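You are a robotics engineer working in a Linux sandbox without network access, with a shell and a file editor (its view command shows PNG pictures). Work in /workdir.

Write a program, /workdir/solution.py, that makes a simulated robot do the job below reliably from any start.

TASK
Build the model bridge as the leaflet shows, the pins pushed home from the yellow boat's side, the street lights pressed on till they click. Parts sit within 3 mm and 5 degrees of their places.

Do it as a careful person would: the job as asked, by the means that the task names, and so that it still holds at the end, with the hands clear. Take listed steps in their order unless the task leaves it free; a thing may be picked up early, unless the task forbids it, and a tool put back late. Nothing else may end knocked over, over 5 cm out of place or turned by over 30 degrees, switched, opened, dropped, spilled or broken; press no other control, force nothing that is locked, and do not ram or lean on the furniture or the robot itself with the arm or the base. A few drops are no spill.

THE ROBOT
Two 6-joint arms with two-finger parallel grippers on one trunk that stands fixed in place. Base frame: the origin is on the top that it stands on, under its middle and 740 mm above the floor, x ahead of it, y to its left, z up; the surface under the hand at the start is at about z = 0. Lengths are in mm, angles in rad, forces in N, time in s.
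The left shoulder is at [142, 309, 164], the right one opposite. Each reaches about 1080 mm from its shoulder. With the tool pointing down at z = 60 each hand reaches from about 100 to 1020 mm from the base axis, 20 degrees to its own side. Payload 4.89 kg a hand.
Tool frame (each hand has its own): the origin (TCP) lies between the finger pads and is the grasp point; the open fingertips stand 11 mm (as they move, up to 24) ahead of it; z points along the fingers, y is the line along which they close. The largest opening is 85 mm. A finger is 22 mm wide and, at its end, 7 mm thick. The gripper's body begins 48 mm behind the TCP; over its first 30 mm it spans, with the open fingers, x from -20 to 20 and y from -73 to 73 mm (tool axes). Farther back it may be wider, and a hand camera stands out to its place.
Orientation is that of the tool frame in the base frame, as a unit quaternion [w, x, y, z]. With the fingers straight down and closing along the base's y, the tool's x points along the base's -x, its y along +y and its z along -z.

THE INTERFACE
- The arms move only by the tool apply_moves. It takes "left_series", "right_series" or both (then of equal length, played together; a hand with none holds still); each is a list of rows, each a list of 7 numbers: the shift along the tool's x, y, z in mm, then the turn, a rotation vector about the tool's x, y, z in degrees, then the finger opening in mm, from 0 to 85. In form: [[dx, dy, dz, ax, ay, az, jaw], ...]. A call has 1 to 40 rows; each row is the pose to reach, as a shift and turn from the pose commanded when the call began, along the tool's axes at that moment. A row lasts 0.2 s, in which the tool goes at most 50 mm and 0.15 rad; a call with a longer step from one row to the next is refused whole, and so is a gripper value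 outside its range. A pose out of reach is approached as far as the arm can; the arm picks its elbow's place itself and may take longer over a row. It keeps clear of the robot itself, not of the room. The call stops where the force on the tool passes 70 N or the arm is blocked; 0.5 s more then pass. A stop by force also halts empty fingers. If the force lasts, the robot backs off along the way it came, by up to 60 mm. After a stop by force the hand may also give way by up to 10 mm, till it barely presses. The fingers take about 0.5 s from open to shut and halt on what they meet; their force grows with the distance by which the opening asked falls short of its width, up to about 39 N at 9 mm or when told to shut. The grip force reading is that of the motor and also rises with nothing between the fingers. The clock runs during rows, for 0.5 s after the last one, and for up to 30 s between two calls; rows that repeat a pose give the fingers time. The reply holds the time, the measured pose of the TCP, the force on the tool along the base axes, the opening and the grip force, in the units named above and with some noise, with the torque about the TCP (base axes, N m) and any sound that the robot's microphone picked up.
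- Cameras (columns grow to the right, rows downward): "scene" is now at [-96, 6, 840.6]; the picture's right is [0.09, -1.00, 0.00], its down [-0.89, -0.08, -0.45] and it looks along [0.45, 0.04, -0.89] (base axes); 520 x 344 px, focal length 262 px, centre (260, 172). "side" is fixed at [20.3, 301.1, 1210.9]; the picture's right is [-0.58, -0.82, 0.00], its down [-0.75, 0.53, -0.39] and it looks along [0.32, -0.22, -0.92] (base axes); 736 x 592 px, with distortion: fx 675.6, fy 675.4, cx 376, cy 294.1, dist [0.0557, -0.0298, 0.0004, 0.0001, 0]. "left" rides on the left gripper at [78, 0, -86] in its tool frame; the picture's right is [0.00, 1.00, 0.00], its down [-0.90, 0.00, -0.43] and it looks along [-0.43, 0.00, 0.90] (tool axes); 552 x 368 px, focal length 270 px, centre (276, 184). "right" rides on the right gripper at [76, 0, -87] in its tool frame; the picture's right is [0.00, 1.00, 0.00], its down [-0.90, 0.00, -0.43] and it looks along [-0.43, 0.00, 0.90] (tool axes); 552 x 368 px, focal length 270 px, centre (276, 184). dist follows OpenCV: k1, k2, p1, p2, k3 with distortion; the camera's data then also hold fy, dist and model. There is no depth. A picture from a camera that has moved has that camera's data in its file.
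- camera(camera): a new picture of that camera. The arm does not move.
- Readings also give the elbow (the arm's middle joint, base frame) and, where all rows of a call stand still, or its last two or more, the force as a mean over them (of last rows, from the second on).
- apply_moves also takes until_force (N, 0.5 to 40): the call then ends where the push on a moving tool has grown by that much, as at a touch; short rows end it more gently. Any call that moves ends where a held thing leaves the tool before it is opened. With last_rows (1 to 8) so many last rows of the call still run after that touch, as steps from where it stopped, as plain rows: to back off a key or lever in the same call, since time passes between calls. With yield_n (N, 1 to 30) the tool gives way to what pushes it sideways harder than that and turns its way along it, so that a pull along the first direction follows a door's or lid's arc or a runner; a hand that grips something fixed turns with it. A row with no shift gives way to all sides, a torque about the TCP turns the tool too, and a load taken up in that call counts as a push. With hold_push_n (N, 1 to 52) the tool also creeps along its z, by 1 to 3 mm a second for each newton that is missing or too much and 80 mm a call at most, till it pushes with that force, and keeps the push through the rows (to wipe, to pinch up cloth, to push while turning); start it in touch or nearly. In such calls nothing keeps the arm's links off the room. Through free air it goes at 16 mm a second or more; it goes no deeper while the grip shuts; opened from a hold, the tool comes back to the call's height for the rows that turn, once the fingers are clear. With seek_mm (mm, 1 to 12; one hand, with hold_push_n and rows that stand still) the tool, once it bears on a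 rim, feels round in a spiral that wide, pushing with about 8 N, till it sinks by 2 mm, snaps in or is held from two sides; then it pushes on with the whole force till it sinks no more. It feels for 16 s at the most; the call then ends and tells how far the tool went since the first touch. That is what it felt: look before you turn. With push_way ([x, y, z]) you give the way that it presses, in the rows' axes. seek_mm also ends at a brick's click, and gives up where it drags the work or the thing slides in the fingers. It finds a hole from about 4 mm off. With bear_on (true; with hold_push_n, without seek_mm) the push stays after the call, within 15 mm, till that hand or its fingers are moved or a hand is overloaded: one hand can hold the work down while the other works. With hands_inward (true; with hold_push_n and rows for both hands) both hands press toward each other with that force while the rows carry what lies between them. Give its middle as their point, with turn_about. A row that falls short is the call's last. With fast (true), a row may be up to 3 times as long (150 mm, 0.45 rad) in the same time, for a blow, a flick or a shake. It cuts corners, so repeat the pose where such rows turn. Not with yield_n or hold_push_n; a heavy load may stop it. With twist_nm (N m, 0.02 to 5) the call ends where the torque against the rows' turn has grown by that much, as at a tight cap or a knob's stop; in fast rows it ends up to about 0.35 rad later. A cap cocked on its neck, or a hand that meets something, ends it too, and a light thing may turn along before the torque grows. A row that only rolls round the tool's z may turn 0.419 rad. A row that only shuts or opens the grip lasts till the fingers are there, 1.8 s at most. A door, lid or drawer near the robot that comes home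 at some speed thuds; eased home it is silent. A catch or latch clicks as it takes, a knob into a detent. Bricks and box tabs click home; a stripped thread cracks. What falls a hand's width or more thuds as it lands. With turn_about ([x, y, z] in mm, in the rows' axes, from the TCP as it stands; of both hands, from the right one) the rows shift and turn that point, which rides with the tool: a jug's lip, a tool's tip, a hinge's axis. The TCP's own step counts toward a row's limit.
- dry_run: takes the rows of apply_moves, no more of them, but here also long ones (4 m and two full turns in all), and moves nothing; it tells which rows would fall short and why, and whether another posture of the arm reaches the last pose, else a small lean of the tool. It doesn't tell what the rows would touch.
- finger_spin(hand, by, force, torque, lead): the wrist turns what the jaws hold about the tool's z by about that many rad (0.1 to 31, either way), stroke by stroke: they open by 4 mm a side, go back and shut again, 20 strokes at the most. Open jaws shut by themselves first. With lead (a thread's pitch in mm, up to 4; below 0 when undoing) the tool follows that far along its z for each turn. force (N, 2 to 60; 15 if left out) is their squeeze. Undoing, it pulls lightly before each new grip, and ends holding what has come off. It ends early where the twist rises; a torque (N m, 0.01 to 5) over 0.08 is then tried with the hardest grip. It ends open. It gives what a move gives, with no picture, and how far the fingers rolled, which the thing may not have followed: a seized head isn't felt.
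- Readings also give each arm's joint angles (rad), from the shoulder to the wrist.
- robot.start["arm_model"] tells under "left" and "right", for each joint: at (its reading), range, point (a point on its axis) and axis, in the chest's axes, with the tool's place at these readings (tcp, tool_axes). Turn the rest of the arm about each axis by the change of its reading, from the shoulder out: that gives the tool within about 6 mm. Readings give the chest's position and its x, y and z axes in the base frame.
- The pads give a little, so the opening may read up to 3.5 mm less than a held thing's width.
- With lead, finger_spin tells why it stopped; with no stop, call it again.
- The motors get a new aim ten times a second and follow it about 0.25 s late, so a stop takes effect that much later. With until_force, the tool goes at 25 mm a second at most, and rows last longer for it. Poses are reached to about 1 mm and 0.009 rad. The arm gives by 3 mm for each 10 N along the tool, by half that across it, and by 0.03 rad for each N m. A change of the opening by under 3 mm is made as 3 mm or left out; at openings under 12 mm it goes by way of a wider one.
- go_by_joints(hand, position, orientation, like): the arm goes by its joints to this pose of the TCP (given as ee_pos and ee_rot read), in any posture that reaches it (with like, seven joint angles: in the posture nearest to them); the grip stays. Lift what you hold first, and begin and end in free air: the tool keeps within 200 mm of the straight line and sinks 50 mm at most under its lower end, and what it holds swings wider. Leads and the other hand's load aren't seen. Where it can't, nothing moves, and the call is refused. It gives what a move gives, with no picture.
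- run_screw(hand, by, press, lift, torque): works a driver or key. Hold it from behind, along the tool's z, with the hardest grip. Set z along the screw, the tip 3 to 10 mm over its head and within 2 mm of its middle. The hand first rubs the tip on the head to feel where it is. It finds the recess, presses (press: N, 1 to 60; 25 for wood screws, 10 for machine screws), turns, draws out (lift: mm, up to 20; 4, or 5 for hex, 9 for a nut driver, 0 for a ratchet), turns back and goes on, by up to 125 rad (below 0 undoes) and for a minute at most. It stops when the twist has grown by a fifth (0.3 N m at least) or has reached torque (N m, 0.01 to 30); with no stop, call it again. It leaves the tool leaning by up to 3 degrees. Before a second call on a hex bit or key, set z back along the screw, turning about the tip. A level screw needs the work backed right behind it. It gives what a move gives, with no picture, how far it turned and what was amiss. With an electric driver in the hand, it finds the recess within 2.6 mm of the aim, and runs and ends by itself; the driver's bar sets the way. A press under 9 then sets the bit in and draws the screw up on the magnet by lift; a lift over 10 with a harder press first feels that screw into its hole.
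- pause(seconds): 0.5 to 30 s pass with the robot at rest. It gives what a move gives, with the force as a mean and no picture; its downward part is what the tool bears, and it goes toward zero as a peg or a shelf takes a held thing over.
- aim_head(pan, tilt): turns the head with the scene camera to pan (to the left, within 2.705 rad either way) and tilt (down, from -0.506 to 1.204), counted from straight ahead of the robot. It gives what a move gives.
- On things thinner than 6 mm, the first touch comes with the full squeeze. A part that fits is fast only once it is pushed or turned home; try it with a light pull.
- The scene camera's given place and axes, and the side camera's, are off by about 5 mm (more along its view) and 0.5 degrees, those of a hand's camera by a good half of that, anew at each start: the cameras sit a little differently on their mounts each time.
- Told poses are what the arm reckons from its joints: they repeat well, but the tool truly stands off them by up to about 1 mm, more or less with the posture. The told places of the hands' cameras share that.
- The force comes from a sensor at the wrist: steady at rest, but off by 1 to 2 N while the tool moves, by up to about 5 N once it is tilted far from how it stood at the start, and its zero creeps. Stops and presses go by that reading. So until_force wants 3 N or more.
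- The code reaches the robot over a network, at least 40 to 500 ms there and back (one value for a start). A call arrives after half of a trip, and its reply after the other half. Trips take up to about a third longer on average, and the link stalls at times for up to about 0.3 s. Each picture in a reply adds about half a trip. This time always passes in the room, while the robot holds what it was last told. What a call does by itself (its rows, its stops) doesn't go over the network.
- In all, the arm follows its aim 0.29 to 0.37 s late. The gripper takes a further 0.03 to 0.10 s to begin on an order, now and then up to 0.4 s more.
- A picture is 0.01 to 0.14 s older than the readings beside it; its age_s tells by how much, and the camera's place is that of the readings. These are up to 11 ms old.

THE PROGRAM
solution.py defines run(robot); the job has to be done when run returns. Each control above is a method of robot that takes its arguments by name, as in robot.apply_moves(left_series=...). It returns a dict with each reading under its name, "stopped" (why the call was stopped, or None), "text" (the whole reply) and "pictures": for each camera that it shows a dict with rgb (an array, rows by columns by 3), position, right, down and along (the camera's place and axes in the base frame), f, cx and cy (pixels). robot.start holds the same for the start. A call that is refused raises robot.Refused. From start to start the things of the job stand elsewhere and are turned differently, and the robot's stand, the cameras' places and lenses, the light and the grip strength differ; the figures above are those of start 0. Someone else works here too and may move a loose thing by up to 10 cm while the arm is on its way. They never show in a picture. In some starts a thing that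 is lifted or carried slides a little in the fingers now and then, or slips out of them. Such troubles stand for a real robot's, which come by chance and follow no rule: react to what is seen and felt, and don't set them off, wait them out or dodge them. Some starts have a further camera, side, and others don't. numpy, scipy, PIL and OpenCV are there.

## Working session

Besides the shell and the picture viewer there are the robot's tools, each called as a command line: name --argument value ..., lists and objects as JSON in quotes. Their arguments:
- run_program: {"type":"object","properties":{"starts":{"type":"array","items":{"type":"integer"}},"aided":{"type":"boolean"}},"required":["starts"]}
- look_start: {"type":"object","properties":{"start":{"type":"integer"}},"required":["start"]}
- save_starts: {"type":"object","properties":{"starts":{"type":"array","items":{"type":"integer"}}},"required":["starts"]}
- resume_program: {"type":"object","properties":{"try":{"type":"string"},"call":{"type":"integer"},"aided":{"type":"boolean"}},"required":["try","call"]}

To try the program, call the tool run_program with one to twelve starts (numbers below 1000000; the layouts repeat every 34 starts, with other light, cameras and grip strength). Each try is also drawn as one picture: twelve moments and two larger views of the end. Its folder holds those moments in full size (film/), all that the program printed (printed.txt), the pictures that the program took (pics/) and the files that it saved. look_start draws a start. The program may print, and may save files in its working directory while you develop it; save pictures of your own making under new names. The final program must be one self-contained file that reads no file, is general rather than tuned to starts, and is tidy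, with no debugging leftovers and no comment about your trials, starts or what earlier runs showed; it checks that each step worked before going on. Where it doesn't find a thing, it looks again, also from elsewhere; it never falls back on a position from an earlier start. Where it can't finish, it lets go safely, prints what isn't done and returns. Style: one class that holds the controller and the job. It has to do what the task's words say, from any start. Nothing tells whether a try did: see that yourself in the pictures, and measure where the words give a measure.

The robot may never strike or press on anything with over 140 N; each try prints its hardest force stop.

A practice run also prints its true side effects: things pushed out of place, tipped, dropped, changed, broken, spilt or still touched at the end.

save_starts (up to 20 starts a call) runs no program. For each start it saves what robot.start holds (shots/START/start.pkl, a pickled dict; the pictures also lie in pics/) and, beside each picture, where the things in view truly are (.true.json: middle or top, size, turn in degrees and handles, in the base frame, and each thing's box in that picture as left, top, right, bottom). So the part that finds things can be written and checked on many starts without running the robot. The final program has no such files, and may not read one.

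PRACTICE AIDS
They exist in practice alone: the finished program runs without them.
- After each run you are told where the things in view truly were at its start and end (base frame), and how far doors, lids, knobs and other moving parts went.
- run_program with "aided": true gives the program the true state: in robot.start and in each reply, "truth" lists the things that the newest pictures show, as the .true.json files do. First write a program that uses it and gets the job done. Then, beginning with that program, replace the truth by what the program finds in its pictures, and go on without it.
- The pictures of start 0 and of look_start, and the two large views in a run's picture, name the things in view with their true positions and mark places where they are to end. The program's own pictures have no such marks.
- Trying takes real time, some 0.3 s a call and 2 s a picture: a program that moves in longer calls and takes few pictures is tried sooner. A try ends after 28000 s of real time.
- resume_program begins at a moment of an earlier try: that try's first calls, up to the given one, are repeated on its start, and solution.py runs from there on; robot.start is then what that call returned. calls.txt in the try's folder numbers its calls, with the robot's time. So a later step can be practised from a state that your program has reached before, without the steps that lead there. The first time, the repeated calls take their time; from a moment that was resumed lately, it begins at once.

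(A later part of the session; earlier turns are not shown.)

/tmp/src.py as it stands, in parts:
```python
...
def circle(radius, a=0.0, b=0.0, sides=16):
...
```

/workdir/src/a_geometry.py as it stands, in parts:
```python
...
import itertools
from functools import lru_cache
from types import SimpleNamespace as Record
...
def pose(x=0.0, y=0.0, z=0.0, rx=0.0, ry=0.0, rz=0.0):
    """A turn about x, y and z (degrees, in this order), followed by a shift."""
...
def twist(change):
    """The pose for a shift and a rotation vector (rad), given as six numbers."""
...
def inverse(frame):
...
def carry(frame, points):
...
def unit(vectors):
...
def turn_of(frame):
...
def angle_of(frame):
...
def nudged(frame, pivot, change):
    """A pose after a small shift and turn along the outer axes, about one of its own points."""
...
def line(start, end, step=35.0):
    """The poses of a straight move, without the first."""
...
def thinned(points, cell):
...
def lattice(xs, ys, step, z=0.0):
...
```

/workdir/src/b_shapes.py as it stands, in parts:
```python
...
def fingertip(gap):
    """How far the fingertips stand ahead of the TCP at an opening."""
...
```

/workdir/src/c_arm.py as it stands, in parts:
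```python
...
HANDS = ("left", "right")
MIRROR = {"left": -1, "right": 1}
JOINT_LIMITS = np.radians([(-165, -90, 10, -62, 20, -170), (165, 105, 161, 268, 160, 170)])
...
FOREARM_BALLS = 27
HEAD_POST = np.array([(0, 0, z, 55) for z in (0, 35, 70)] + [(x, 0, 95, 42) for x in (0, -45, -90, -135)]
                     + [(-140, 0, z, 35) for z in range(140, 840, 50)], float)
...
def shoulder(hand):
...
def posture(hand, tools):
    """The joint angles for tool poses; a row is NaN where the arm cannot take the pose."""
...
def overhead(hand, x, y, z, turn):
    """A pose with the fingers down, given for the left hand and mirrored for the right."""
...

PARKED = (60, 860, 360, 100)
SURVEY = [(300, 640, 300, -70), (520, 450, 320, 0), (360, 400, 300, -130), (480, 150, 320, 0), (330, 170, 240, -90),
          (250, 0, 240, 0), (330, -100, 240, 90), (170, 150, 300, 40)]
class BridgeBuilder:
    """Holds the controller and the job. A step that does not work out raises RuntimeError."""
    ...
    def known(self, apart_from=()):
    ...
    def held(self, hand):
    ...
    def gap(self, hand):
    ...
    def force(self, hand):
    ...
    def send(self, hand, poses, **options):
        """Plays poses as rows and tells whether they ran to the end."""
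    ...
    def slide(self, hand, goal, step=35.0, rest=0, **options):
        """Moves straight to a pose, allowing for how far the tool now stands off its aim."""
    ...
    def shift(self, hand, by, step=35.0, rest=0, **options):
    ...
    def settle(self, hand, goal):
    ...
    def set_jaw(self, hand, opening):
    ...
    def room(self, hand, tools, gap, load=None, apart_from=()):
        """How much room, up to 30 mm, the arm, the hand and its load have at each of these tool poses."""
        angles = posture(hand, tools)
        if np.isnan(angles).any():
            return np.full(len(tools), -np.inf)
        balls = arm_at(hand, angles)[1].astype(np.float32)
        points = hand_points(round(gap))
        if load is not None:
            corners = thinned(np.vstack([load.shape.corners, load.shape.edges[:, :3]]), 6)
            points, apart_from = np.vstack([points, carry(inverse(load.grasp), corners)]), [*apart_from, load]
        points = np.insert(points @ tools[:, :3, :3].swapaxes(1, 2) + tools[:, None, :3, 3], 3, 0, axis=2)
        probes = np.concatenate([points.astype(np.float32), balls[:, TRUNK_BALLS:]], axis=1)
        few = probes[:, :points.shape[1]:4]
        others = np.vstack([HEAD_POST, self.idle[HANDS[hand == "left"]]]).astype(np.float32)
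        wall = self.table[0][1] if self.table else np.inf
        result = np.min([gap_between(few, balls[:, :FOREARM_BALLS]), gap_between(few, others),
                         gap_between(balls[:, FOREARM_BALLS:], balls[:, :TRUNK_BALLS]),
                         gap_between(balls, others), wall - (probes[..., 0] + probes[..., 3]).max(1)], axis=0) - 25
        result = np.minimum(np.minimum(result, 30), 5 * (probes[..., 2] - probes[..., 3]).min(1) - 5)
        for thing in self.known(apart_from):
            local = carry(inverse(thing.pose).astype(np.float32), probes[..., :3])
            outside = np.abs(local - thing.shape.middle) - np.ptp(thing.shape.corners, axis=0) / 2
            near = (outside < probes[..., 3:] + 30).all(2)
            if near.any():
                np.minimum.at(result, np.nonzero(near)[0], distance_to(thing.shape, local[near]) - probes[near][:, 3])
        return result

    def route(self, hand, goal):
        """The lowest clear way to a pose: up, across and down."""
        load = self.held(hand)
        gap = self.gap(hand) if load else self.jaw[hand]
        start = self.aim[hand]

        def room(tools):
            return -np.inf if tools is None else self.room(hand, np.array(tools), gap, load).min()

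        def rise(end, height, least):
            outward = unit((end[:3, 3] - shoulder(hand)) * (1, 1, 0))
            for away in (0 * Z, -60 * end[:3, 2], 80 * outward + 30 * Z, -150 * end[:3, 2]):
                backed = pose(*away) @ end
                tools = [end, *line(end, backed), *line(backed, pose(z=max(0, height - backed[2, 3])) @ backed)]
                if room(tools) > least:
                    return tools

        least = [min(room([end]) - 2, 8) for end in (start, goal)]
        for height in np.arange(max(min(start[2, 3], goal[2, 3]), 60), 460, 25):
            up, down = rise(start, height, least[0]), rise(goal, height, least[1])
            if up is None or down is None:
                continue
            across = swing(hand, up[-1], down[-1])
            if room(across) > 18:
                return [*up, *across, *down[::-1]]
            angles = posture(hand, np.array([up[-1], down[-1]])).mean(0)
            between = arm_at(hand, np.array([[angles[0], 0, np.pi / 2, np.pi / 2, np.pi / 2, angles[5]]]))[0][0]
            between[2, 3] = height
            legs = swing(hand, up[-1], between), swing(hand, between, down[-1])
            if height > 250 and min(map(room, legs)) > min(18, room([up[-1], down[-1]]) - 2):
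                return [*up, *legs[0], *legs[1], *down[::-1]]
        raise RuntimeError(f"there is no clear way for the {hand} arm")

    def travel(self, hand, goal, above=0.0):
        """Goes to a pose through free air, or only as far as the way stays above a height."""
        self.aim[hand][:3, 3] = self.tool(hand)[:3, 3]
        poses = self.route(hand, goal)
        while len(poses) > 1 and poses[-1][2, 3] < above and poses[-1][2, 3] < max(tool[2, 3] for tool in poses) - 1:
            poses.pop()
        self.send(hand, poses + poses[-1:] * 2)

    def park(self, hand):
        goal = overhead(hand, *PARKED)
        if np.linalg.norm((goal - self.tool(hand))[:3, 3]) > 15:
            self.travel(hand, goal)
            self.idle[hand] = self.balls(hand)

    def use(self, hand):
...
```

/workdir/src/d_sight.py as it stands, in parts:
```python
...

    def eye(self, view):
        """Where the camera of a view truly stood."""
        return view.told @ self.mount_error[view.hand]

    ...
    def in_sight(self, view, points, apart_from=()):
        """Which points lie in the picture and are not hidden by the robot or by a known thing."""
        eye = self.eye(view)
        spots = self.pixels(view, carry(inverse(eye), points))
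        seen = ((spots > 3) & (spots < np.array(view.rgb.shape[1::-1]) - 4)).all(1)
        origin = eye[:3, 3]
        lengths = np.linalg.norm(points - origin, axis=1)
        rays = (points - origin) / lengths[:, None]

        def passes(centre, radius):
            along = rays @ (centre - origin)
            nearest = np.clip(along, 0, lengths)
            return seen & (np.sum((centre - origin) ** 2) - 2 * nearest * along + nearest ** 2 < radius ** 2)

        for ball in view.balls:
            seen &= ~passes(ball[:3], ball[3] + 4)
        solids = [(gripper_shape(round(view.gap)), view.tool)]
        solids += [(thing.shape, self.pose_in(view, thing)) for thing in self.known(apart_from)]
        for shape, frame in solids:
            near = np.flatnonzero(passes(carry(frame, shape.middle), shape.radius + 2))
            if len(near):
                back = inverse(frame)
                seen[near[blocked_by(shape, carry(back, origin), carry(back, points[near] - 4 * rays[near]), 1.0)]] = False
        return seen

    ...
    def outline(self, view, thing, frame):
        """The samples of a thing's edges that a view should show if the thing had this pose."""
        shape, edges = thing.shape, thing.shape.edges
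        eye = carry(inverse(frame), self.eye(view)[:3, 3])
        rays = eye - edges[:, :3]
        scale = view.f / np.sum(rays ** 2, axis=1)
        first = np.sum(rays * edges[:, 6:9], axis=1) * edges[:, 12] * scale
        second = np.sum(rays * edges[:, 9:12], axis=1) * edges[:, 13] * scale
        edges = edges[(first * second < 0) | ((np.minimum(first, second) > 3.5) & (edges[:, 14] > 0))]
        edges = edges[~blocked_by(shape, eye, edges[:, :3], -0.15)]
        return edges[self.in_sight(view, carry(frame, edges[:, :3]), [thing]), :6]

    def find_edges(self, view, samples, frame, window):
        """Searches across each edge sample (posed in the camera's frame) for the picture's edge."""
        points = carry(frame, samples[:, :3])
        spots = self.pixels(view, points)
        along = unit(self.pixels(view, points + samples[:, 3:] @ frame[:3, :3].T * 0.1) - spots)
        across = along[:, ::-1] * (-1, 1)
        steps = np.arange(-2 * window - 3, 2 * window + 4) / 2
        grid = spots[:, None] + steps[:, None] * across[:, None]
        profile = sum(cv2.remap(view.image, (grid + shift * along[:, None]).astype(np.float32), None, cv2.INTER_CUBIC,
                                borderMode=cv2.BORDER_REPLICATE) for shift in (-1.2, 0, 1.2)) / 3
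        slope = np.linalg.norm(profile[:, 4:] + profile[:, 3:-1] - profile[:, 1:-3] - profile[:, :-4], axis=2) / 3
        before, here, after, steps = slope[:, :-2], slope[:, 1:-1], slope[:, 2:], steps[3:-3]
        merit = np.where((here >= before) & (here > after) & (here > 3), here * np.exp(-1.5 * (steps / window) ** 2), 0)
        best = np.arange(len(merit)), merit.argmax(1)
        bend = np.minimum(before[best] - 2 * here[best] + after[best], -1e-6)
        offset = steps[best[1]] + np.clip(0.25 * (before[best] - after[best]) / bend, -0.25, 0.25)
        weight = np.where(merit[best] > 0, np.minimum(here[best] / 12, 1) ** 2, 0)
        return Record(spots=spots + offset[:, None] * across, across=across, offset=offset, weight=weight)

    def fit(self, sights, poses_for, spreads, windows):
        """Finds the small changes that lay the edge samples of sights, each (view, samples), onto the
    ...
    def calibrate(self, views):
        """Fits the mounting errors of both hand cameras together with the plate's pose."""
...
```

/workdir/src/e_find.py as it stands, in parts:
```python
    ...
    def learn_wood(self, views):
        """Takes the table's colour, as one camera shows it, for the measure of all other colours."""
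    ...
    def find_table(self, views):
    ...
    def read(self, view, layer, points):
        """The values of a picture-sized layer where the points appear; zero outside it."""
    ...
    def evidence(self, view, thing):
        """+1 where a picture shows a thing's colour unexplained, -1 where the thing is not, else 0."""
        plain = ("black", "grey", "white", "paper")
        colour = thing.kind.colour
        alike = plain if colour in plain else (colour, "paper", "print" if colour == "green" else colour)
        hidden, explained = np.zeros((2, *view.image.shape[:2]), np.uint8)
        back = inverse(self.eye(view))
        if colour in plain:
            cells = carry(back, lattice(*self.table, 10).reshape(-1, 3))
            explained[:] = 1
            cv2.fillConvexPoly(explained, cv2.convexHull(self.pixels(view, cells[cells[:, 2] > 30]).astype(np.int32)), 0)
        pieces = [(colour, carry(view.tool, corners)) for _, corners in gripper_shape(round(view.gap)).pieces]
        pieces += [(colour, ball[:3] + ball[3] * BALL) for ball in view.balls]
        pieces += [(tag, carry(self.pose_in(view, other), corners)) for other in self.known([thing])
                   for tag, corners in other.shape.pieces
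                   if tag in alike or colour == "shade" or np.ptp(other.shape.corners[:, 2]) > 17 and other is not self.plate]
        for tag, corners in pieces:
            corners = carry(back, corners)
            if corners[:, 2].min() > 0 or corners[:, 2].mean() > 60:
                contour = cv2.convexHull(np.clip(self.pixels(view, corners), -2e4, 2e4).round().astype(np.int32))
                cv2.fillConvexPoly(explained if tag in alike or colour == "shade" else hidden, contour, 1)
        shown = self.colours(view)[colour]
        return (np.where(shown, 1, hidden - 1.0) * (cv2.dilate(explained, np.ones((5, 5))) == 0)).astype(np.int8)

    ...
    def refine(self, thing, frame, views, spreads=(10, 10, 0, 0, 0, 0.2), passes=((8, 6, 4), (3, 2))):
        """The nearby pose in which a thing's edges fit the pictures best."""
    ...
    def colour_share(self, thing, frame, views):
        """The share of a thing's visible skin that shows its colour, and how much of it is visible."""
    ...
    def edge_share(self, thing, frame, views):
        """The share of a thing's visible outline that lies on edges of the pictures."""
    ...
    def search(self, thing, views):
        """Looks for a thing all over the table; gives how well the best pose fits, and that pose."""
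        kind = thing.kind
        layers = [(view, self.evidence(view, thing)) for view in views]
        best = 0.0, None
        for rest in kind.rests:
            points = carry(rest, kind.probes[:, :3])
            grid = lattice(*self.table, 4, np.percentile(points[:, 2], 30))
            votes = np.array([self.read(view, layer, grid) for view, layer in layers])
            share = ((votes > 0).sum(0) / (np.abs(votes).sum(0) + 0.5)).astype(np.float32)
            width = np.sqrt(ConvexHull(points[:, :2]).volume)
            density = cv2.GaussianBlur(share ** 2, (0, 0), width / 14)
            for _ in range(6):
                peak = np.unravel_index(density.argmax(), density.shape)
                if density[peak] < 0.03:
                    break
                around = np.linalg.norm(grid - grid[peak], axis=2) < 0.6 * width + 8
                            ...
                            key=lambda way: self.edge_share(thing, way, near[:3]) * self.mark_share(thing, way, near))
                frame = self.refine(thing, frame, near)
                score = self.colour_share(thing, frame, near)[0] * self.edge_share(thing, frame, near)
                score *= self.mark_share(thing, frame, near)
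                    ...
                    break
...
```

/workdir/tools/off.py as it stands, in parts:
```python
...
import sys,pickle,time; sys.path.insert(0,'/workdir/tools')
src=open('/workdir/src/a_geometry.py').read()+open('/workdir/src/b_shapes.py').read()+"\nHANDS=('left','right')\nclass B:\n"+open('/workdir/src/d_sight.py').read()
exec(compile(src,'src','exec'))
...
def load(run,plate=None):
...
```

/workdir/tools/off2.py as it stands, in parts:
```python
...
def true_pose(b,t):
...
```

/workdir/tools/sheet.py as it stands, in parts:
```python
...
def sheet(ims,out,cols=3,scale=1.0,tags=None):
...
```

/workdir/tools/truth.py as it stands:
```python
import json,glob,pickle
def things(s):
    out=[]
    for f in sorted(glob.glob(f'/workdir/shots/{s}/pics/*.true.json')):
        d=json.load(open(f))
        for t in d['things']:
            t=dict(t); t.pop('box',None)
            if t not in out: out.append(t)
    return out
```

```bash
cd /workdir; ls runs/009_start0/pics | head -12 | tr '\n' ' '; python - <<'E'
s=open('src/e_find.py').read()
s=s.replace("grid = lattice(*self.table, 4,","grid = lattice(*np.add(self.table, (12, -12)), 4,").replace("for _ in range(6):\n                peak","for _ in range(9):\n                peak")
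s=s.replace("frame = self.refine(thing, frame, near)\n","frame = self.refine(thing, frame, near, passes=((5 + int(width / 25), 6, 4), (5, 3, 2)))\n")
s+='''    def fits(self, thing, frame, views):
        return self.colour_share(thing, frame, views)[0] * self.edge_share(thing, frame, views)

    def missing(self):
        return [thing for thing in self.things if thing.pose is None and thing is not self.rack]

    def locate(self, views):
        """Looks for every thing whose place is not known, the large ones first."""
        for thing in sorted(self.missing(), key=lambda thing: (thing is self.cradle, -np.ptp(thing.kind.probes[:, :3]))):
            score, frame = self.search(thing, views)
            if score > 0.42:
                thing.pose = frame
            racked = [part.pose for part in self.known() if part.kind.name == "truss" and abs(part.pose[2, 3] - 8) < 2]
            if thing.kind.name == "truss" and len(racked) == 2:
                self.rack.pose = racked[0] @ pose((inverse(racked[0]) @ racked[1])[0, 3] / 2, 0, -8)

    def survey(self, turn=0):
        """Pictures of the whole table from both hands."""
        views = []
        for hand in HANDS:
            self.use(hand)
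            for x, y, z, facing in SURVEY:
                with suppress(RuntimeError):
                    self.travel(hand, overhead(hand, x, y, z, facing + turn))
                    views.append(self.look(hand))
        return views

    def look_round(self, point, count=3):
        """Pictures of one spot from several sides."""
        hand = min(HANDS, key=lambda hand: np.linalg.norm(self.tool(hand)[:3, 3] - point))
        self.use(hand)
        choices = [(turn, pose(*point, rz=turn) @ pose(ry=180 - tilt) @ pose(40, 0, -230 - 2 * tilt))
                   for tilt in (0, 25) for turn in range(0, 360, 30)]
        choices.sort(key=lambda choice: angle_of(inverse(self.tool(hand)) @ choice[1]) + 40 * choice[1][2, 2])
        views, turns = [], []
        for turn, tool in choices:
            fresh = all(abs((turn - other + 180) % 360 - 180) >= 60 for other in turns)
            if fresh and len(views) < count and self.room(hand, tool[None], 85)[0] > 15:
                with suppress(RuntimeError):
                    self.travel(hand, tool)
                    if self.held(hand) is None and self.jaw[hand] < 85:
                        self.set_jaw(hand, 85)
                    views.append(self.look(hand))
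                    turns.append(turn)
        return views

    def find_again(self, things):
        """Finds things that are not where they were: first near that place, then all over the table."""
        spots = thinned(np.array([carry(thing.pose, thing.kind.focus) * (1, 1, 0) for thing in things]), 150)
        views = [view for spot in spots for view in self.look_round(spot)]
        for thing in [*things, *self.gone(views)]:
            thing.pose = thing.place = None
        self.locate(views)
        if any(thing is not self.cradle for thing in self.missing()):
            self.locate(views + self.survey())

    def gone(self, views):
        """The loose things that the pictures should show, but do not."""
        result = []
        for thing in self.known([self.rack, self.leaflet, self.cradle]):
            near = [view for view in views if np.linalg.norm((view.told - thing.pose)[:3, 3]) < 420]
            if thing.hand is None and thing.place is None and self.colour_share(thing, thing.pose, near)[1] > 0.5:
                if self.fits(thing, self.refine(thing, thing.pose, near, passes=[(3, 2)]), near) < 0.3:
                    result.append(thing)
        return result

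    def measure_grip(self, part, view):
        """Measures how a part sits in the fingers."""
        seat, camera = inverse(part.grasp), inverse(self.eye(view)) @ view.tool
        pivot = carry(part.grasp, (0, 0, fingertip(view.gap) - 8))
        for windows in ((8, 6, 4), (3, 2)):
            sights = [(view, self.outline(view, part, view.tool @ seat))]
            change = self.fit(sights, lambda by: [camera @ nudged(seat, pivot, by)], (2, 0.4, 2, 0.005, 0.05, 0.005), windows)
            seat = nudged(seat, pivot, change)
        part.grasp = inverse(seat)

    def measure_bridge(self, view):
        """Measures the pose of the plate with all that is built on it, as seen from this view."""
        frame = self.plate.pose
        members = [(self.plate, pose())] + [(part, part.place) for part in self.parts if part.place is not None]
        places, back = np.array([place for _, place in members]), inverse(self.eye(view))
        for windows in ((8, 6, 4), (3, 2)):
            sights = [(view, self.outline(view, thing, frame @ place)) for thing, place in members]
            change = self.fit(sights, lambda by: back @ frame @ twist(by) @ places, (3, 3, 0.3, 0.001, 0.001, 0.02), windows)
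            frame = frame @ twist(change)
        level = pose(*frame[:2, 3], rz=np.degrees(np.arctan2(frame[1, 0], frame[0, 0])))
        for thing, place in members:
            thing.pose = level @ place
        return frame

'''
open('src/e_find.py','w').write(s)
s=open('src/d_sight.py').read()
s=s.replace('''    def eye(self''','''    def look(self, hand):
        picture = self.robot.camera(camera=hand)["pictures"][hand]
        told = pose(*picture["position"])
        axes = np.transpose([picture[axis] for axis in ("right", "down", "along")])
        told[:3, :3] = Rotation.from_matrix(axes).as_matrix()
        self.mounts[hand].append(inverse(self.tool(hand)) @ told)
        return Record(hand=hand, image=picture["rgb"].astype(np.float32), colours=None, f=picture["f"],
                      centre=np.array([picture["cx"], picture["cy"]]) - 0.5, told=told,
                      tool=told @ inverse(np.mean(self.mounts[hand], axis=0)), gap=self.gap(hand),
                      balls=np.vstack([HEAD_POST, self.idle[OTHER[hand]], self.balls(hand)[:FOREARM_BALLS]]))

    def eye(self''').replace("view.rgb.shape","view.image.shape")
s=s.replace("return edges[self.in_sight(view, carry(frame, edges[:, :3]), [thing]), :6]","return np.insert(edges[self.in_sight(view, carry(frame, edges[:, :3]), [thing]), :6], 6, thing is self.plate, 1)")
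s=s.replace('''        slope = np.linalg''','''        wood = unit(self.wood[view.hand])
        profile -= samples[:, None, 6:] * (profile @ wood)[..., None] * wood
        slope = np.linalg''').replace("samples[:, 3:] @ frame","samples[:, 3:6] @ frame")
s=s.replace('''for the picture's edge."""''','''for the picture's edge.
        For samples of the plate's print, mere light and shade on wood do not count."""''')
open('src/d_sight.py','w').write(s)
s=open('src/c_arm.py').read()
s=s.replace('HANDS[hand == "left"]','OTHER[hand]').replace('MIRROR = ','OTHER = {"left": "right", "right": "left"}\nMIRROR = ')
open('src/c_arm.py','w').write(s)
s=open('src/a_geometry.py').read()
s=s.replace("from functools","from contextlib import suppress\nfrom functools")
open('src/a_geometry.py','w').write(s)
E
cat > src/f_job.py <<'E'
    # ------------------------------------------------------------------------------------ planning

    @staticmethod
    def strain(hand, tools):
        """How awkward tool poses are for an arm."""
        lean = np.degrees(np.arccos(np.clip(-tools[:, 2, 2], -1, 1)))
        stretch = np.maximum(np.linalg.norm(tools[:, :3, 3] - shoulder(hand), axis=1) - 550, 0)
        return np.nan_to_num((lean / 30) ** 2 + stretch / 250 + (posture(hand, tools)[:, 5] / 3.5) ** 4, nan=np.inf)

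    def hand_room(self, hand, part, tool, width, path):
        """The room that the hand has to take or leave a part that moves along a path, and the best opening."""
        closed = self.room(hand, np.array([pose(*path * share) @ tool for share in (0, 0.3, 0.6, 1)]), width,
                           apart_from=[part]).min()
        best = -np.inf, width
        for opening in (width + 16, width + 9):
            if closed > 0 and best[0] < min(closed, 5):
                tools = np.array([tool @ pose(z=-back) for back in (0, 15, 30, HOVER, 75)])
                best = max(best, (min(closed, self.room(hand, tools, opening, apart_from=[part]).min()), opening))
        return best

    def plan(self, parts, goals, way):
        """The easiest transfer of one of these parts to one of these goals, or None."""
        kind = parts[0].kind
        frames = np.array([grasp.frame for grasp in kind.grasps])
        goals = [goal @ twin for goal in goals for twin in kind.twins]
        ends = np.array([goal @ frames for goal in goals])
        costs = np.zeros((2, len(parts), *ends.shape[:2])) + [grasp.cost for grasp in kind.grasps]
        for side, hand in enumerate(HANDS):
            costs[side] += self.strain(hand, ends.reshape(-1, 4, 4)).reshape(ends.shape[:2])
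            for index, part in enumerate(parts):
                starts = part.pose @ frames
                costs[side, index] += self.strain(hand, starts) + np.linalg.norm((ends - starts)[..., 3], axis=2) / 400
                for failed_hand, tool in part.failed:
                    for tools in (starts, ends):
                        alike = np.abs((tools - tool) * (1, 1, 1, 0.01)).max(axis=(-1, -2)) < 0.2
                        costs[side, index] += 6 * alike * (failed_hand == hand)
        rooms, best = {}, None

        def room(hand, part, tool, width, path):
            key = hand, width, *np.rint(tool[:3] * (20, 20, 20, 1)).ravel()
            if key not in rooms:
                rooms[key] = self.hand_room(hand, part, tool, width, path)
            return rooms[key]

        for side, index, goal, grasp in zip(*np.unravel_index(np.argsort(costs, axis=None), costs.shape)):
            cost, hand, part, width = costs[side, index, goal, grasp], HANDS[side], parts[index], kind.grasps[grasp].width
            if cost >= (best.cost if best else np.inf):
                break
            take = room(hand, part, part.pose @ frames[grasp], width, LIFT * Z)
            leave = room(hand, part, ends[goal, grasp], width, -way * (kind.lead + 20)) if take[0] > 1 else take
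            cost += sum(0.5 * max(0, 8 - space) for space, _ in (take, leave))
            if leave[0] > 1 and (best is None or cost < best.cost):
                best = Record(cost=cost, hand=hand, part=part, grasp=frames[grasp], width=width, goal=goals[goal],
                              opening=take[1], release=leave[1], room=(take[0], leave[0]))
        return best

    # -------------------------------------------------------------------------------------- skills

    def check_hold(self, job):
        if abs(self.gap(job.hand) - job.width) > 4:
            raise RuntimeError(f"the {job.part.kind.name} is not held")

    def pick(self, job):
        hand, part = job.hand, job.part
        self.use(hand)
        for above in (150, 0):
            self.travel(hand, part.pose @ job.grasp @ pose(z=-HOVER), above, job.opening)
            view = self.look(hand)
            part.pose = self.refine(part, part.pose, [view], (10, 10, 0, 0, 0, 0.2 * (len(part.kind.twins) < 3)))
            gone = self.gone([view])
            if gone:
                self.find_again(gone)
                return False
        tool = part.pose @ job.grasp
        self.settle(hand, tool @ pose(z=-HOVER + 10))
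        if not self.slide(hand, tool, step=5.0, until_force=7):
            raise RuntimeError(f"the fingers met something on their way to the {part.kind.name}")
        tool = self.tool(hand)
        self.set_jaw(hand, 0)
        self.check_hold(job)
        off_middle = (inverse(tool) @ part.pose @ job.grasp)[1, 3]
        part.hand, part.grasp = hand, inverse(part.pose) @ tool @ pose(y=off_middle)
        self.shift(hand, LIFT * Z, step=12.0)
        self.check_hold(job)
        return True

    def feel_in(self, hand, goal, way):
        """Moves gently along a way until the tool is at its goal or stuck; gives how far it is short."""
        def short():
            return (goal - self.tool(hand))[:3, 3] @ way

        for _ in range(5):
            self.shift(hand, way * (short() + 2), step=3.0, until_force=4)
            stuck = short()
            if stuck < 1:
                break
            self.shift(hand, 2.5 * way, step=1.5, rest=1)
            if stuck - short() < 0.8:
                break
        return short()

    def press(self, hand, way):
        self.send(hand, [self.aim[hand]] * 10, hold_push_n=28, push_way=(way @ self.aim[hand][:3, :3]).tolist())

    def ease(self, hand, way):
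        push = -self.force(hand) @ way
        if push > 3:
            self.shift(hand, -way * push * (0.15 + 0.15 * (self.aim[hand][:3, 2] @ way) ** 2))

    def seat(self, job):
        hand, part, kind = job.hand, job.part, job.part.kind
        place = inverse(job.plate) @ job.goal

        def tool_at(bridge, short):
            return bridge @ pose(*-kind.way * short) @ place @ part.grasp

        self.travel(hand, tool_at(self.plate.pose, kind.lead + 18))
        for attempt in range(3):
            self.check_hold(job)
            view = self.look(hand)
            self.measure_grip(part, view)
            bridge = self.measure_bridge(view)
            way = bridge[:3, :3] @ kind.way
            self.settle(hand, tool_at(bridge, kind.lead + 4))
            short = self.feel_in(hand, tool_at(bridge, 0), way)
            if kind.name == "street light" and short < 8:
                self.press(hand, way)
                short = (tool_at(bridge, 0) - self.tool(hand))[:3, 3] @ way
            if short < 2.5:
                break
            self.shift(hand, -way * (kind.lead + 10 - short), step=10.0, rest=2)
        self.ease(hand, way)
        self.set_jaw(hand, job.release)
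        part.hand, part.pose = None, self.plate.pose @ place
        self.slide(hand, self.tool(hand) @ pose(z=-HOVER - 15), step=15.0, rest=2)
        self.inspect(part, place, self.look(hand))

    def inspect(self, part, place, view):
        bridge = self.measure_bridge(view)
        found = self.refine(part, bridge @ place, [view], (3, 3, 3, 0.05, 0.05, 0.05))
        part.place, part.pose = place, self.plate.pose @ place
        return inverse(bridge) @ found, self.fits(part, found, [view])

    # ------------------------------------------------------------------------------------- the job

    def get_ready(self):
        for hand in HANDS:
            self.shift(hand, max(0, 360 - self.tool(hand)[2, 3]) * Z)
            self.idle[hand] = self.balls(hand)
        for hand in HANDS:
            self.park(hand)
        views = self.survey()
        for hand in HANDS:
            self.learn_wood([view for view in views if view.hand == hand])
        self.find_table(views)
        self.plate.pose = self.search(self.plate, views)[1]
        self.calibrate(views)
        self.locate(views)

    def free_places(self, kind):
        taken = [part.place[:3, 3] for part in self.parts if part.kind is kind and part.place is not None]
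        return [place for place in kind.places if all(np.linalg.norm(place[:3, 3] - spot) > 10 for spot in taken)]

    def build(self):
        self.get_ready()
        for kind in self.kit:
            while self.free_places(kind):
                parts = [part for part in self.known() if part.kind is kind and part.place is None]
                job = self.plan(parts, self.plate.pose @ self.free_places(kind), self.plate.pose[:3, :3] @ kind.way)
                job.plate = self.plate.pose
                if self.pick(job):
                    self.seat(job)
        for hand in HANDS:
            self.park(hand)


def run(robot):
    BridgeBuilder(robot).build()
E
python - <<'E'
s=open('src/c_arm.py').read()
s=s.replace('PARKED = ','HOVER = 45.0\nLIFT = 40.0\nPARKED = ')
s=s.replace('''    def route(self, hand, goal):''','''    def route(self, hand, goal, opening):''').replace('''The lowest clear way to a pose: up, across and down."""''','''The lowest clear way to a pose, in two legs: up, and then across and down with a new opening."""''')
s=s.replace('''        gap = self.gap(hand) if load else self.jaw[hand]
        start = self.aim[hand]

        def room(tools):''','''        start, gaps = self.aim[hand], (self.gap(hand), opening or self.gap(hand))

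        def room(tools, gap=max(gaps)):''').replace("def rise(end, height, least):","def rise(end, gap, height):\n            least = min(room([end], gap) - 2, 8)").replace("if room(tools) > least","if room(tools, gap) > least")
s=s.replace('''        least = [min(room([end]) - 2, 8) for end in (start, goal)]
''','').replace("rise(start, height, least[0]), rise(goal, height, least[1])","rise(start, gaps[0], height), rise(goal, gaps[1], height)")
s=s.replace("return [*up, *across, *down[::-1]]","return up, [*across, *down[::-1]]").replace("return [*up, *legs[0], *legs[1], *down[::-1]]","return up, [*legs[0], *legs[1], *down[::-1]]")
s=s.replace('''        for height in np.arange(max(min''','''        if np.linalg.norm((goal - start)[:2, 3]) < 25 and room(line(start, goal)) > min(room([start, goal]) - 2, 8):
            return [start], [*line(start, goal)]
        for height in np.arange(max(min''')
a=s.index("    def travel"); e=s.index("    def park")
s=s[:a]+'''    def travel(self, hand, goal, above=0.0, opening=None):
        """Goes to a pose through free air, or only as far as the way stays above a height."""
        self.aim[hand][:3, 3] = self.tool(hand)[:3, 3]
        up, onward = self.route(hand, goal, opening)
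        while len(onward) > 1 and onward[-1][2, 3] < above:
            onward.pop()
        if opening and opening != self.jaw[hand]:
            self.send(hand, up)
            up, self.jaw[hand] = [], float(min(opening, 85))
        self.send(hand, up + onward + onward[-1:] * 2)

'''+s[e:]
s=s.replace("np.arange(max(min(start[2, 3], goal[2, 3]), 60), 460, 25)","np.arange(max(min(start[2, 3], goal[2, 3]), 60 if load else 160), 460, 25)")
open('src/c_arm.py','w').write(s)
E
cat > tools/t_plan.py <<'E'
exec(open('tools/off2.py').read())
import json
SC=pickle.load(open('scenery.pkl','rb'))
for s in eval(sys.argv[1]):
    b=fresh(s); b.plate.pose,b.leaflet.pose,b.cradle.pose=SC[s]; p=b.plate.pose[:3,3]; b.table=((-40,p[0]+472),(p[1]-600,p[1]+600))
    for t in true_things(s):
        k,T=true_pose(b,t); part=[x for x in b.parts if x.kind is k and x.pose is None]
        if part and not any(np.linalg.norm((x.pose-T)[:3,3])<5 for x in b.known()): part[0].pose=T
    for x in b.known():
        if x.kind.name=='pin': x.pose[2,3]=8.94 if x.pose[2,3]<11 else 12.97
    R=[x.pose for x in b.known() if x.kind.name=='truss']
    if len(R)==2: b.rack.pose=R[0]@pose((inverse(R[0])@R[1])[0,3]/2,0,-8)
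    out=[]; t0=time.time(); last=None
    for kind in b.kit:
        while True:
            parts=[x for x in b.known() if x.kind is kind and x.place is None]
            if not parts: break
            j=b.plan(parts,b.plate.pose@b.free_places(kind),kind.way)
            if j is None: out.append(f'NOPLAN {kind.name} {parts[0].pose[:2,3].round()}'); parts[0].place=b.free_places(kind)[0]; parts[0].pose=b.plate.pose@parts[0].place; continue
            h=j.hand; S=j.part.pose@j.grasp; E=j.goal@j.grasp; note=''
            if last!=h: b.aim[h]=overhead(h,*PARKED)
            last=h
            try:
                b.reading[h+'_finger_gap']=j.opening; b.route(h,S@pose(z=-HOVER),j.opening)
                b.aim[h]=pose(z=LIFT)@S; j.part.hand=h; j.part.grasp=j.grasp; b.reading[h+'_finger_gap']=j.width; note='c'
                b.route(h,pose(*-kind.way*(kind.lead+18))@E,None); note=''
            except RuntimeError: note='NOROUTE'+note
            lean=np.degrees(np.arccos(-S[2,2]))
            if note or min(j.room)<3 or lean>36 or len(sys.argv)>2: out.append(f'{kind.name[-5:]} {h[0]} {S[:2,3].round()} lean{lean:.0f} room{np.round(j.room)} {note}')
            j.part.hand=None; j.part.pose=j.goal; j.part.place=inverse(b.plate.pose)@j.goal; b.aim[h]=E@pose(z=-60)
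    print(s,len(b.known())-4,f'{time.time()-t0:.0f}s',' | '.join(out),flush=True)
E
cat > tools/mkscenery.py <<'E'
# rough scenery for offline planning, from the start pictures
exec(open('tools/off2.py').read())
SC={}
for s in range(34):
    b=fresh(s); V=[]
    for name,p in b.reading['pictures'].items():
        if name in HANDS: continue
        T=np.eye(4); T[:3,:3]=Rotation.from_matrix(np.stack([p['right'],p['down'],p['along']],1)).as_matrix(); T[:3,3]=p['position']; b.mount_error[name]=np.eye(4)
        v=Record(hand=name,image=p['rgb'].astype(np.float32),told=T,tool=b.tool('left'),gap=85,f=p['f'],centre=np.array([p['cx'],p['cy']])-.5,colours=None,balls=np.vstack([HEAD_POST[:15],b.balls('left'),b.balls('right')]))
        V.append(v); b.learn_wood([v])
    b.find_table(V); b.plate.pose=b.search(b.plate,V)[1]; b.leaflet.pose=b.search(b.leaflet,V)[1]
    P=pose(*b.plate.pose[:3,3]); SC[s]=(P,b.leaflet.pose,P@pose(4,-335)); print(s,P[:2,3].round(),b.leaflet.pose[:2,3].round(),np.degrees(turn_of(b.leaflet.pose)[2]).round(),end='; ')
pickle.dump(SC,open('scenery.pkl','wb'))
E
python tools/mkscenery.py; python tools/t_plan.py "[0]" v
```

```text
000_left.json 000_left.png 000_right.json 000_right.png 000_scene.json 000_scene.png 000_side.json 000_side.png 010_left.json 010_left.png 012_left.json 012_left.png 0 [311.  14.] [545.  38.] -3.0; 1 [312. 112.] [588. 111.] 1.0; 2 [309. -29.] [590. -35.] -0.0; 3 [314. 121.] [553. 116.] 1.0; 4 [313. 116.] [593. 120.] -0.0; 5 [313. -27.] [592. -26.] 2.0; 6 [318. 120.] [600. 118.] 0.0; 7 [313. 116.] [593. 116.] 2.0; 8 [319. 113.] [597. 110.] -0.0; 9 [314.  15.] [586.  16.] 1.0; 10 [314.  13.] [594.  14.] 1.0; 11 [311. 116.] [588. 119.] 0.0; 12 [315.  72.] [569.  96.] -0.0; 13 [325. -87.] [551.   9.] -0.0; 14 [314.  17.] [559.   7.]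 -3.0; 15 [314.  22.] [592.  18.] 1.0; 16 [313. -31.] [591. -19.] 1.0; 17 [481. 503.] [536. -38.] 1.0; 18 [312. 119.] [582. 102.] 1.0; 19 [311. 112.] [587. 193.] -1.0; 20 [420. 447.] [590. -83.] -0.0; 21 [314. 119.] [591. 118.] 0.0; 22 [320. -82.] [ 563. -100.] 13.0; 23 [314. 111.] [587. 107.] 2.0; 24 [317. 111.] [584. 162.] -1.0; 25 [310. 109.] [563. 183.] -6.0; 26 [317. 115.] [587. 127.] -1.0; 27 [270.  17.] [550.  12.] 3.0; 28 [312. 117.] [593. 117.] -0.0; 29 [319.  18.] [589.  12.] 2.0; 30 [457. 842.] [590.  57.] 3.0; 31 [319. -84.] [592. -86.] 0.0; 32 [321.  15.] [595.  20.] 2.0; 33 [315.  13.] [595.  13.] -0.0; 0 16 12s pier l [357. 526.] lean0 room[30. 12.]  | pier r [172. 295.] lean0 room[ 9. 12.] NOROUTE | deck l [453.  53.] lean0 room[10. 29.]  | truss l [447. 340.] lean0 room[17. 30.]  | truss l [495. 338.] lean0 room[30. 21.]  | pin r [ 196. -139.] lean16 room[13.  4.]  | pin r [ 390. -246.] lean16 room[13.  4.]  | NOPLAN pin [ 311. -430.] | brace r [ 496. -334.] lean0 room[10. 15.]  | brace l [ 135. -220.] lean0 room[10. 15.]  | brace r [ 619. -453.] lean0 room[10. 15.]  | ramp r [ 453. -154.] lean0 room[20.  4.]  | ramp r [ 617. -273.] lean15 room[15.  4.]  | light l [297. 310.] lean35 room[8. 3.]  | light l [359. 336.] lean35 room[8. 3.]  | light r [ 455. -455.] lean35 room[8. 3.] 
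```

```bash
cd /workdir; python - <<'E'
exec(open('tools/off2.py').read())
SC=pickle.load(open('scenery.pkl','rb'))
for s in (17,20,30):
    P=pose(*SC[s][1][:3,3]-(275,0,0)); SC[s]=(P,SC[s][1],P@pose(4,-335))
SC[22]=(SC[22][0],pose(590,-85),SC[22][2])
for s in range(34):
    for t in true_things(s):
        if 'pin' in t['name'] and t['centre'][2]>11:
            T=true_pose(fresh(),t)[1]; T[2,3]=0
            SC[s]=(SC[s][0],SC[s][1],min([T@pose(29,y) for y in (-46,0,46)],key=lambda c:np.linalg.norm((c-SC[s][2])[:3,3])))
    if s not in (11,14,17,18,24,25,29): SC[s]=(SC[s][0],SC[s][1],SC[s][0]@pose(4,-330))
pickle.dump(SC,open('scenery.pkl','wb'))
b=fresh(0); b.plate.pose,b.leaflet.pose,b.cradle.pose=SC[0]
pin=[p for p in b.parts if p.kind.name=='pin'][0]; pin.pose=pose(310,-430,8.94,ry=4.1,rz=-48)
for h in HANDS:
  for g in pin.kind.grasps: print(h,b.hand_room(h,pin,pin.pose@g.frame,18,40*Z),b.strain(h,(pin.pose@g.frame)[None]))
E
```

```text
left (-inf, 18) [1.6]
left (-inf, 18) [2.02]
left (-inf, 18) [2.05]
left (-inf, 18) [2.48]
left (-inf, 18) [2.72]
left (-inf, 18) [3.16]
left (-inf, 18) [1.59]
left (-inf, 18) [2.01]
left (-inf, 18) [2.04]
left (-inf, 18) [2.46]
left (-inf, 18) [2.71]
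left (-inf, 18) [3.14]
right (-inf, 18) [inf]
right (-inf, 18) [inf]
right (-inf, 18) [inf]
right (-inf, 18) [inf]
right (-inf, 18) [inf]
right (-inf, 18) [inf]
right (-inf, 18) [inf]
right (-inf, 18) [inf]
right (-inf, 18) [inf]
right (-inf, 18) [inf]
right (-inf, 18) [inf]
right (-inf, 18) [inf]
```

```bash
cd /workdir; cat > solution.py <<'E'
import pickle
def run(robot):
    P=[]
    for pan in (-2.6,-1.7,1.7,2.6):
        robot.aim_head(pan=pan,tilt=0.7); P.append(robot.camera(camera='scene')['pictures']['scene']['rgb'])
    pickle.dump(P,open('back.pkl','wb'))
E
```

```text
(no output)
```

run_program --starts '[27,1]'

```text
start 27: the program ran to its end; ended at 13 s after 8 calls; force stops 0; side effects: none; picture: runs/010_start27/film.png
truly, at the start (base frame, mm): grey pier middle [314.0, 321.0, 24.0], turned -69.0 degrees; grey pier middle [272.0, 518.0, 24.0], turned 161.0 degrees; black road deck middle [406.0, 72.0, 9.0], turned -88.0 degrees; red truss middle [487.0, 347.0, 52.0], turned -98.0 degrees; red truss middle [440.0, 354.0, 52.0], turned -98.0 degrees; yellow-headed pin middle [389.0, -226.0, 7.0], turned 160.0 degrees; yellow-headed pin middle [180.0, -316.0, 7.0], turned 169.0 degrees; yellow-headed pin middle [504.0, -504.0, 7.0], turned -80.0 degrees; white cross brace middle [267.0, -499.0, 9.0], turned -128.0 degrees; white cross brace middle [355.0, -349.0, 9.0], turned -29.0 degrees; white cross brace middle [494.0, -349.0, 9.0], turned 149.0 degrees; black ramp middle [479.0, -98.0, 22.0], turned -90.0 degrees; black ramp middle [487.0, -237.0, 22.0], turned 180.0 degrees; green street light middle [360.0, 442.0, 44.0], turned 84.0 degrees; green street light middle [196.0, 392.0, 44.0], turned 116.0 degrees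; green street light middle [346.0, -449.0, 44.0], turned 80.0 degrees
truly, at the end (base frame, mm): grey pier middle [314.0, 321.0, 24.0], turned -69.0 degrees; grey pier middle [272.0, 518.0, 24.0], turned 161.0 degrees; black road deck middle [406.0, 72.0, 9.0], turned -88.0 degrees; red truss middle [487.0, 347.0, 52.0], turned -98.0 degrees; red truss middle [440.0, 354.0, 52.0], turned -98.0 degrees; yellow-headed pin middle [389.0, -226.0, 7.0], turned 160.0 degrees; yellow-headed pin middle [180.0, -316.0, 7.0], turned 169.0 degrees; yellow-headed pin middle [504.0, -504.0, 7.0], turned -80.0 degrees; white cross brace middle [267.0, -499.0, 9.0], turned -128.0 degrees; white cross brace middle [355.0, -349.0, 9.0], turned -29.0 degrees; white cross brace middle [494.0, -349.0, 9.0], turned 149.0 degrees; black ramp middle [479.0, -98.0, 22.0], turned -90.0 degrees; black ramp middle [487.0, -237.0, 22.0], turned 180.0 degrees; green street light middle [360.0, 442.0, 44.0], turned 84.0 degrees; green street light middle [196.0, 392.0, 44.0], turned 116.0 degrees; green street light middle [346.0, -449.0, 44.0], turned 80.0 degrees

start 1: the program ran to its end; ended at 10 s after 8 calls; force stops 0; side effects: none; picture: runs/010_start1/film.png
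truly, at the start (base frame, mm): grey pier middle [234.0, 607.0, 24.0], turned -20.0 degrees; grey pier middle [202.0, 438.0, 24.0], turned 165.0 degrees; black road deck middle [478.0, 159.0, 9.0], turned -107.0 degrees; red truss middle [470.0, 426.0, 52.0], turned -90.0 degrees; red truss middle [422.0, 426.0, 52.0], turned -90.0 degrees; yellow-headed pin middle [572.0, -206.0, 7.0], turned -174.0 degrees; yellow-headed pin middle [339.0, -406.0, 7.0], turned 125.0 degrees; yellow-headed pin middle [502.0, -375.0, 7.0], turned 152.0 degrees; white cross brace middle [442.0, -157.0, 9.0], turned -93.0 degrees; white cross brace middle [191.0, -187.0, 9.0], turned 91.0 degrees; white cross brace middle [421.0, -209.0, 9.0], turned 99.0 degrees; black ramp middle [437.0, -80.0, 22.0], turned 92.0 degrees; black ramp middle [528.0, -76.0, 22.0], turned -101.0 degrees; green street light middle [344.0, 428.0, 44.0], turned 72.0 degrees; green street light middle [417.0, -319.0, 44.0], turned 114.0 degrees; green street light middle [357.0, -322.0, 44.0], turned 112.0 degrees
truly, at the end (base frame, mm): grey pier middle [234.0, 607.0, 24.0], turned -20.0 degrees; grey pier middle [202.0, 438.0, 24.0], turned 165.0 degrees; black road deck middle [478.0, 159.0, 9.0], turned -107.0 degrees; red truss middle [470.0, 426.0, 52.0], turned -90.0 degrees; red truss middle [422.0, 426.0, 52.0], turned -90.0 degrees; yellow-headed pin middle [572.0, -206.0, 7.0], turned -174.0 degrees; yellow-headed pin middle [339.0, -406.0, 7.0], turned 125.0 degrees; yellow-headed pin middle [502.0, -375.0, 7.0], turned 152.0 degrees; white cross brace middle [442.0, -157.0, 9.0], turned -93.0 degrees; white cross brace middle [191.0, -187.0, 9.0], turned 91.0 degrees; white cross brace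 middle [421.0, -209.0, 9.0], turned 99.0 degrees; black ramp middle [437.0, -80.0, 22.0], turned 92.0 degrees; black ramp middle [528.0, -76.0, 22.0], turned -101.0 degrees; green street light middle [344.0, 428.0, 44.0], turned 72.0 degrees; green street light middle [417.0, -319.0, 44.0], turned 114.0 degrees; green street light middle [357.0, -322.0, 44.0], turned 112.0 degrees
```

```bash
cd /workdir; python - <<'E'
import sys,glob,pickle; sys.path.insert(0,'tools')
from sheet import sheet
sheet(sum([pickle.load(open(f,'rb')) for f in sorted(glob.glob('runs/*/back.pkl'))],[]),'v/a.png',4,.8)
E
```

```text
(no output)
```

View /workdir/v/a.png

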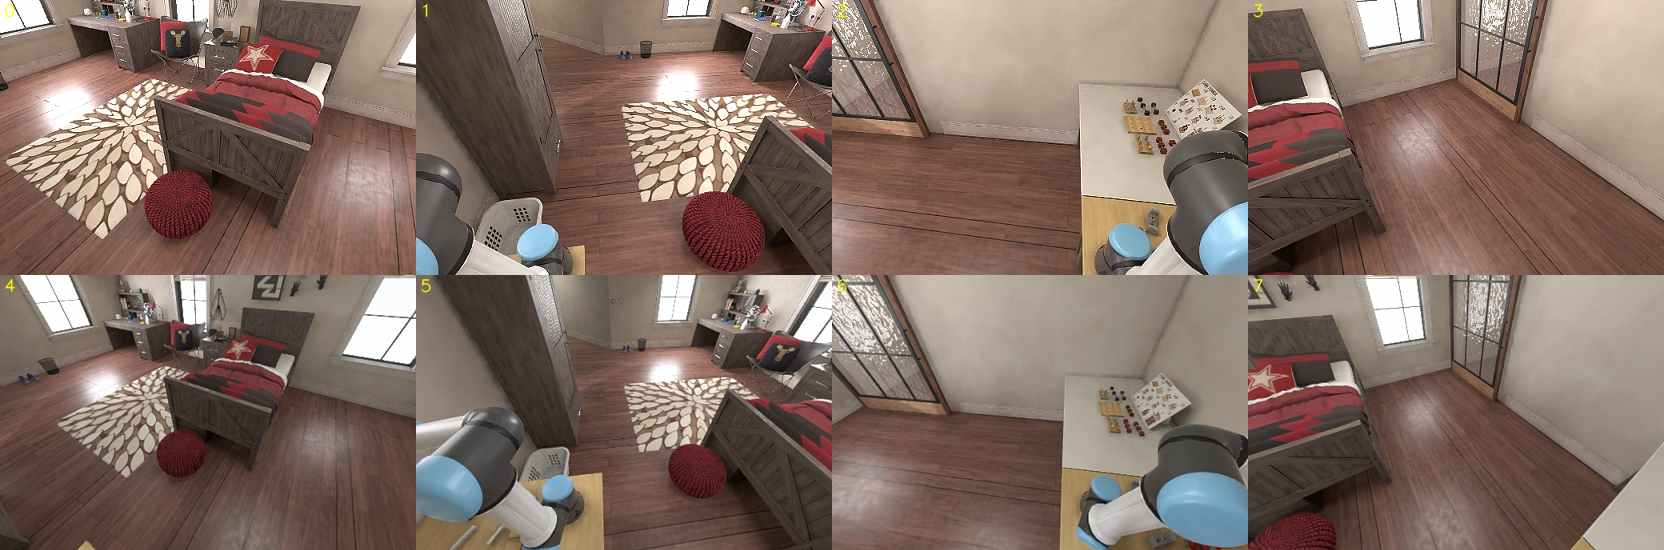

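```bash
cd /workdir; sed -i 's/^PARKED = .*/PARKED = (-190, 665, 360, 130)/' src/c_arm.py; export OMP_NUM_THREADS=1 OPENBLAS_NUM_THREADS=1; (python tools/t_plan.py "range(0,34,2)" > /tmp/p0 2>&1 & python tools/t_plan.py "range(1,34,2)" > /tmp/p1 2>&1; wait); sort -n /tmp/p0 /tmp/p1 | sed -E 's/light . \[[^]]*\] lean35 room\[[0-9. ]*\]  ?(\| |$)//g'
```

```text
  lean=np.degrees(np.arccos(-S[2,2]))
  lean=np.degrees(np.arccos(-S[2,2]))
/workdir/tools/t_plan.py:28: RuntimeWarning: invalid value encountered in arccos
/workdir/tools/t_plan.py:28: RuntimeWarning: invalid value encountered in arccos
0 16 14s pier r [172. 295.] lean0 room[27. 12.] NOROUTE | pin l [ 296. -414.] lean16 room[9. 4.] NOROUTE | 
1 16 16s pier l [213. 478.] lean55 room[16.  7.] NOROUTEc | NOPLAN pin [ 361. -391.] | brace r [ 448. -157.] lean15 room[ 2. 12.]  | 
2 16 12s NOPLAN pin [ 204. -466.] | 
3 16 16s pier r [233. 455.] lean15 room[25. 12.] NOROUTE | 
4 16 15s 
5 16 12s NOPLAN pier [407. 323.] | NOPLAN pin [ 264. -530.] | 
6 16 13s 
7 16 13s pier r [200. 407.] lean45 room[7. 8.]  | pin l [ 186. -322.] lean16 room[13.  4.] NOROUTE | 
8 16 12s pier r [230. 441.] lean15 room[15. 12.] NOROUTE | NOPLAN ramp [ 649. -158.] | 
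9 16 12s pin l [ 221. -364.] lean16 room[13.  4.] NOROUTE | 
10 16 12s pin r [ 515. -314.] lean16 room[8. 1.]  | 
11 16 11s pin r [470. -28.] lean16 room[5. 1.]  | pin r [ 420. -329.] lean16 room[4. 1.]  | 
12 16 13s pier r [206. 477.] lean30 room[5. 7.] NOROUTE | pin r [ 622. -382.] lean16 room[9. 1.]  | 
13 16 11s NOPLAN pin [ 151. -513.] | 
14 16 13s pin l [ 265. -348.] lean20 room[5. 4.] NOROUTE | brace l [ 229. -375.] lean0 room[10. 15.] NOROUTE | 
15 16 11s NOPLAN pin [ 172. -362.] | 
16 16 11s 
17 16 10s pin r [ 160. -272.] lean16 room[9. 1.]  | NOPLAN pin [ 247. -361.] | NOPLAN pin [ 221. -549.] | 
18 16 11s pin l [ 262. -249.] lean20 room[5. 4.] NOROUTE | pin r [122. -68.] lean16 room[1. 4.]  | 
19 16 13s pier r [193. 394.] lean55 room[7. 9.]  | NOPLAN pier [660. 389.] | light r [ 295. -308.] lean35 room[8. 3.] NOROUTE | 
20 16 10s NOPLAN pin [ 254. -421.] | 
21 16 13s pier l [270. 435.] lean15 room[ 9. 12.] NOROUTEc | 
22 16 12s NOPLAN pin [  99. -306.] | 
23 16 10s 
24 16 12s pier l [230. 458.] lean15 room[8. 7.] NOROUTEc | NOPLAN pin [ 271. -383.] | 
25 16 12s pin r [ 409. -215.] lean16 room[1. 1.]  | NOPLAN pin [ 242. -379.] | 
26 16 13s NOPLAN pin [ 377. -379.] | 
27 16 11s NOPLAN pin [ 185. -290.] | NOPLAN pin [ 478. -509.] | 
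28 16 13s pier r [222. 495.] lean30 room[17.  7.] NOROUTEc | NOPLAN pin [ 172. -293.] | 
29 16 12s pin r [ 464. -250.] lean16 room[7. 1.]  | pin l [ 277. -310.] lean20 room[5. 4.] NOROUTE | 
30 16 13s pier r [201. 408.] lean15 room[ 4. 10.] NOROUTE | ramp l [ 526. -106.] lean0 room[29.  4.] NOROUTE | 
31 16 12s pier r [235. 310.] lean0 room[ 9. 12.] NOROUTE | 
32 16 14s 
33 16 13s 
```

```bash
cd /workdir; python - <<'E'
s=open('tools/t_plan.py').read()
a=s.index("    b=fresh(s)"); e=s.index("    out=[]")
open('tools/off2.py','a').write("def layout(s):\n    SC=pickle.load(open('/workdir/scenery.pkl','rb'))\n"+s[a:e]+"    return b\n"+'''
def plot(b,k=.55):
    im=np.full((int(900*k),int(1500*k),3),225,np.uint8); px=lambda p:(np.c_[750-p[:,1],820-p[:,0]]*k).astype(np.int32)
    C=dict(print=(90,140,220),grey=(130,130,130),black=(20,20,20),red=(220,0,0),yellow=(240,200,0),white=(255,255,255),green=(0,120,0),paper=(190,190,200))
    for t in b.known():
        for c,p in t.shape.pieces: cv2.fillConvexPoly(im,cv2.convexHull(px(carry(t.pose,p))),C.get(c,(200,150,90)))
    for c,r in (((60,420),60),((60,-420),60),((0,0),55)): cv2.circle(im,tuple(map(int,px(np.array([c]))[0])),int(r*k),(60,60,60),2)
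    return im
''')
open('tools/t_plan.py','w').write((s[:a]+"    b=layout(s)\n"+s[e:]).replace("np.arccos(-S[2,2])","np.arccos(min(1,-S[2,2]))"))
exec(open('tools/off2.py').read())
L=(5,8,19,13,15,22)
sheet([plot(layout(s)) for s in L],'v/a.png',2,1,L)
E
```

```text
(no output)
```

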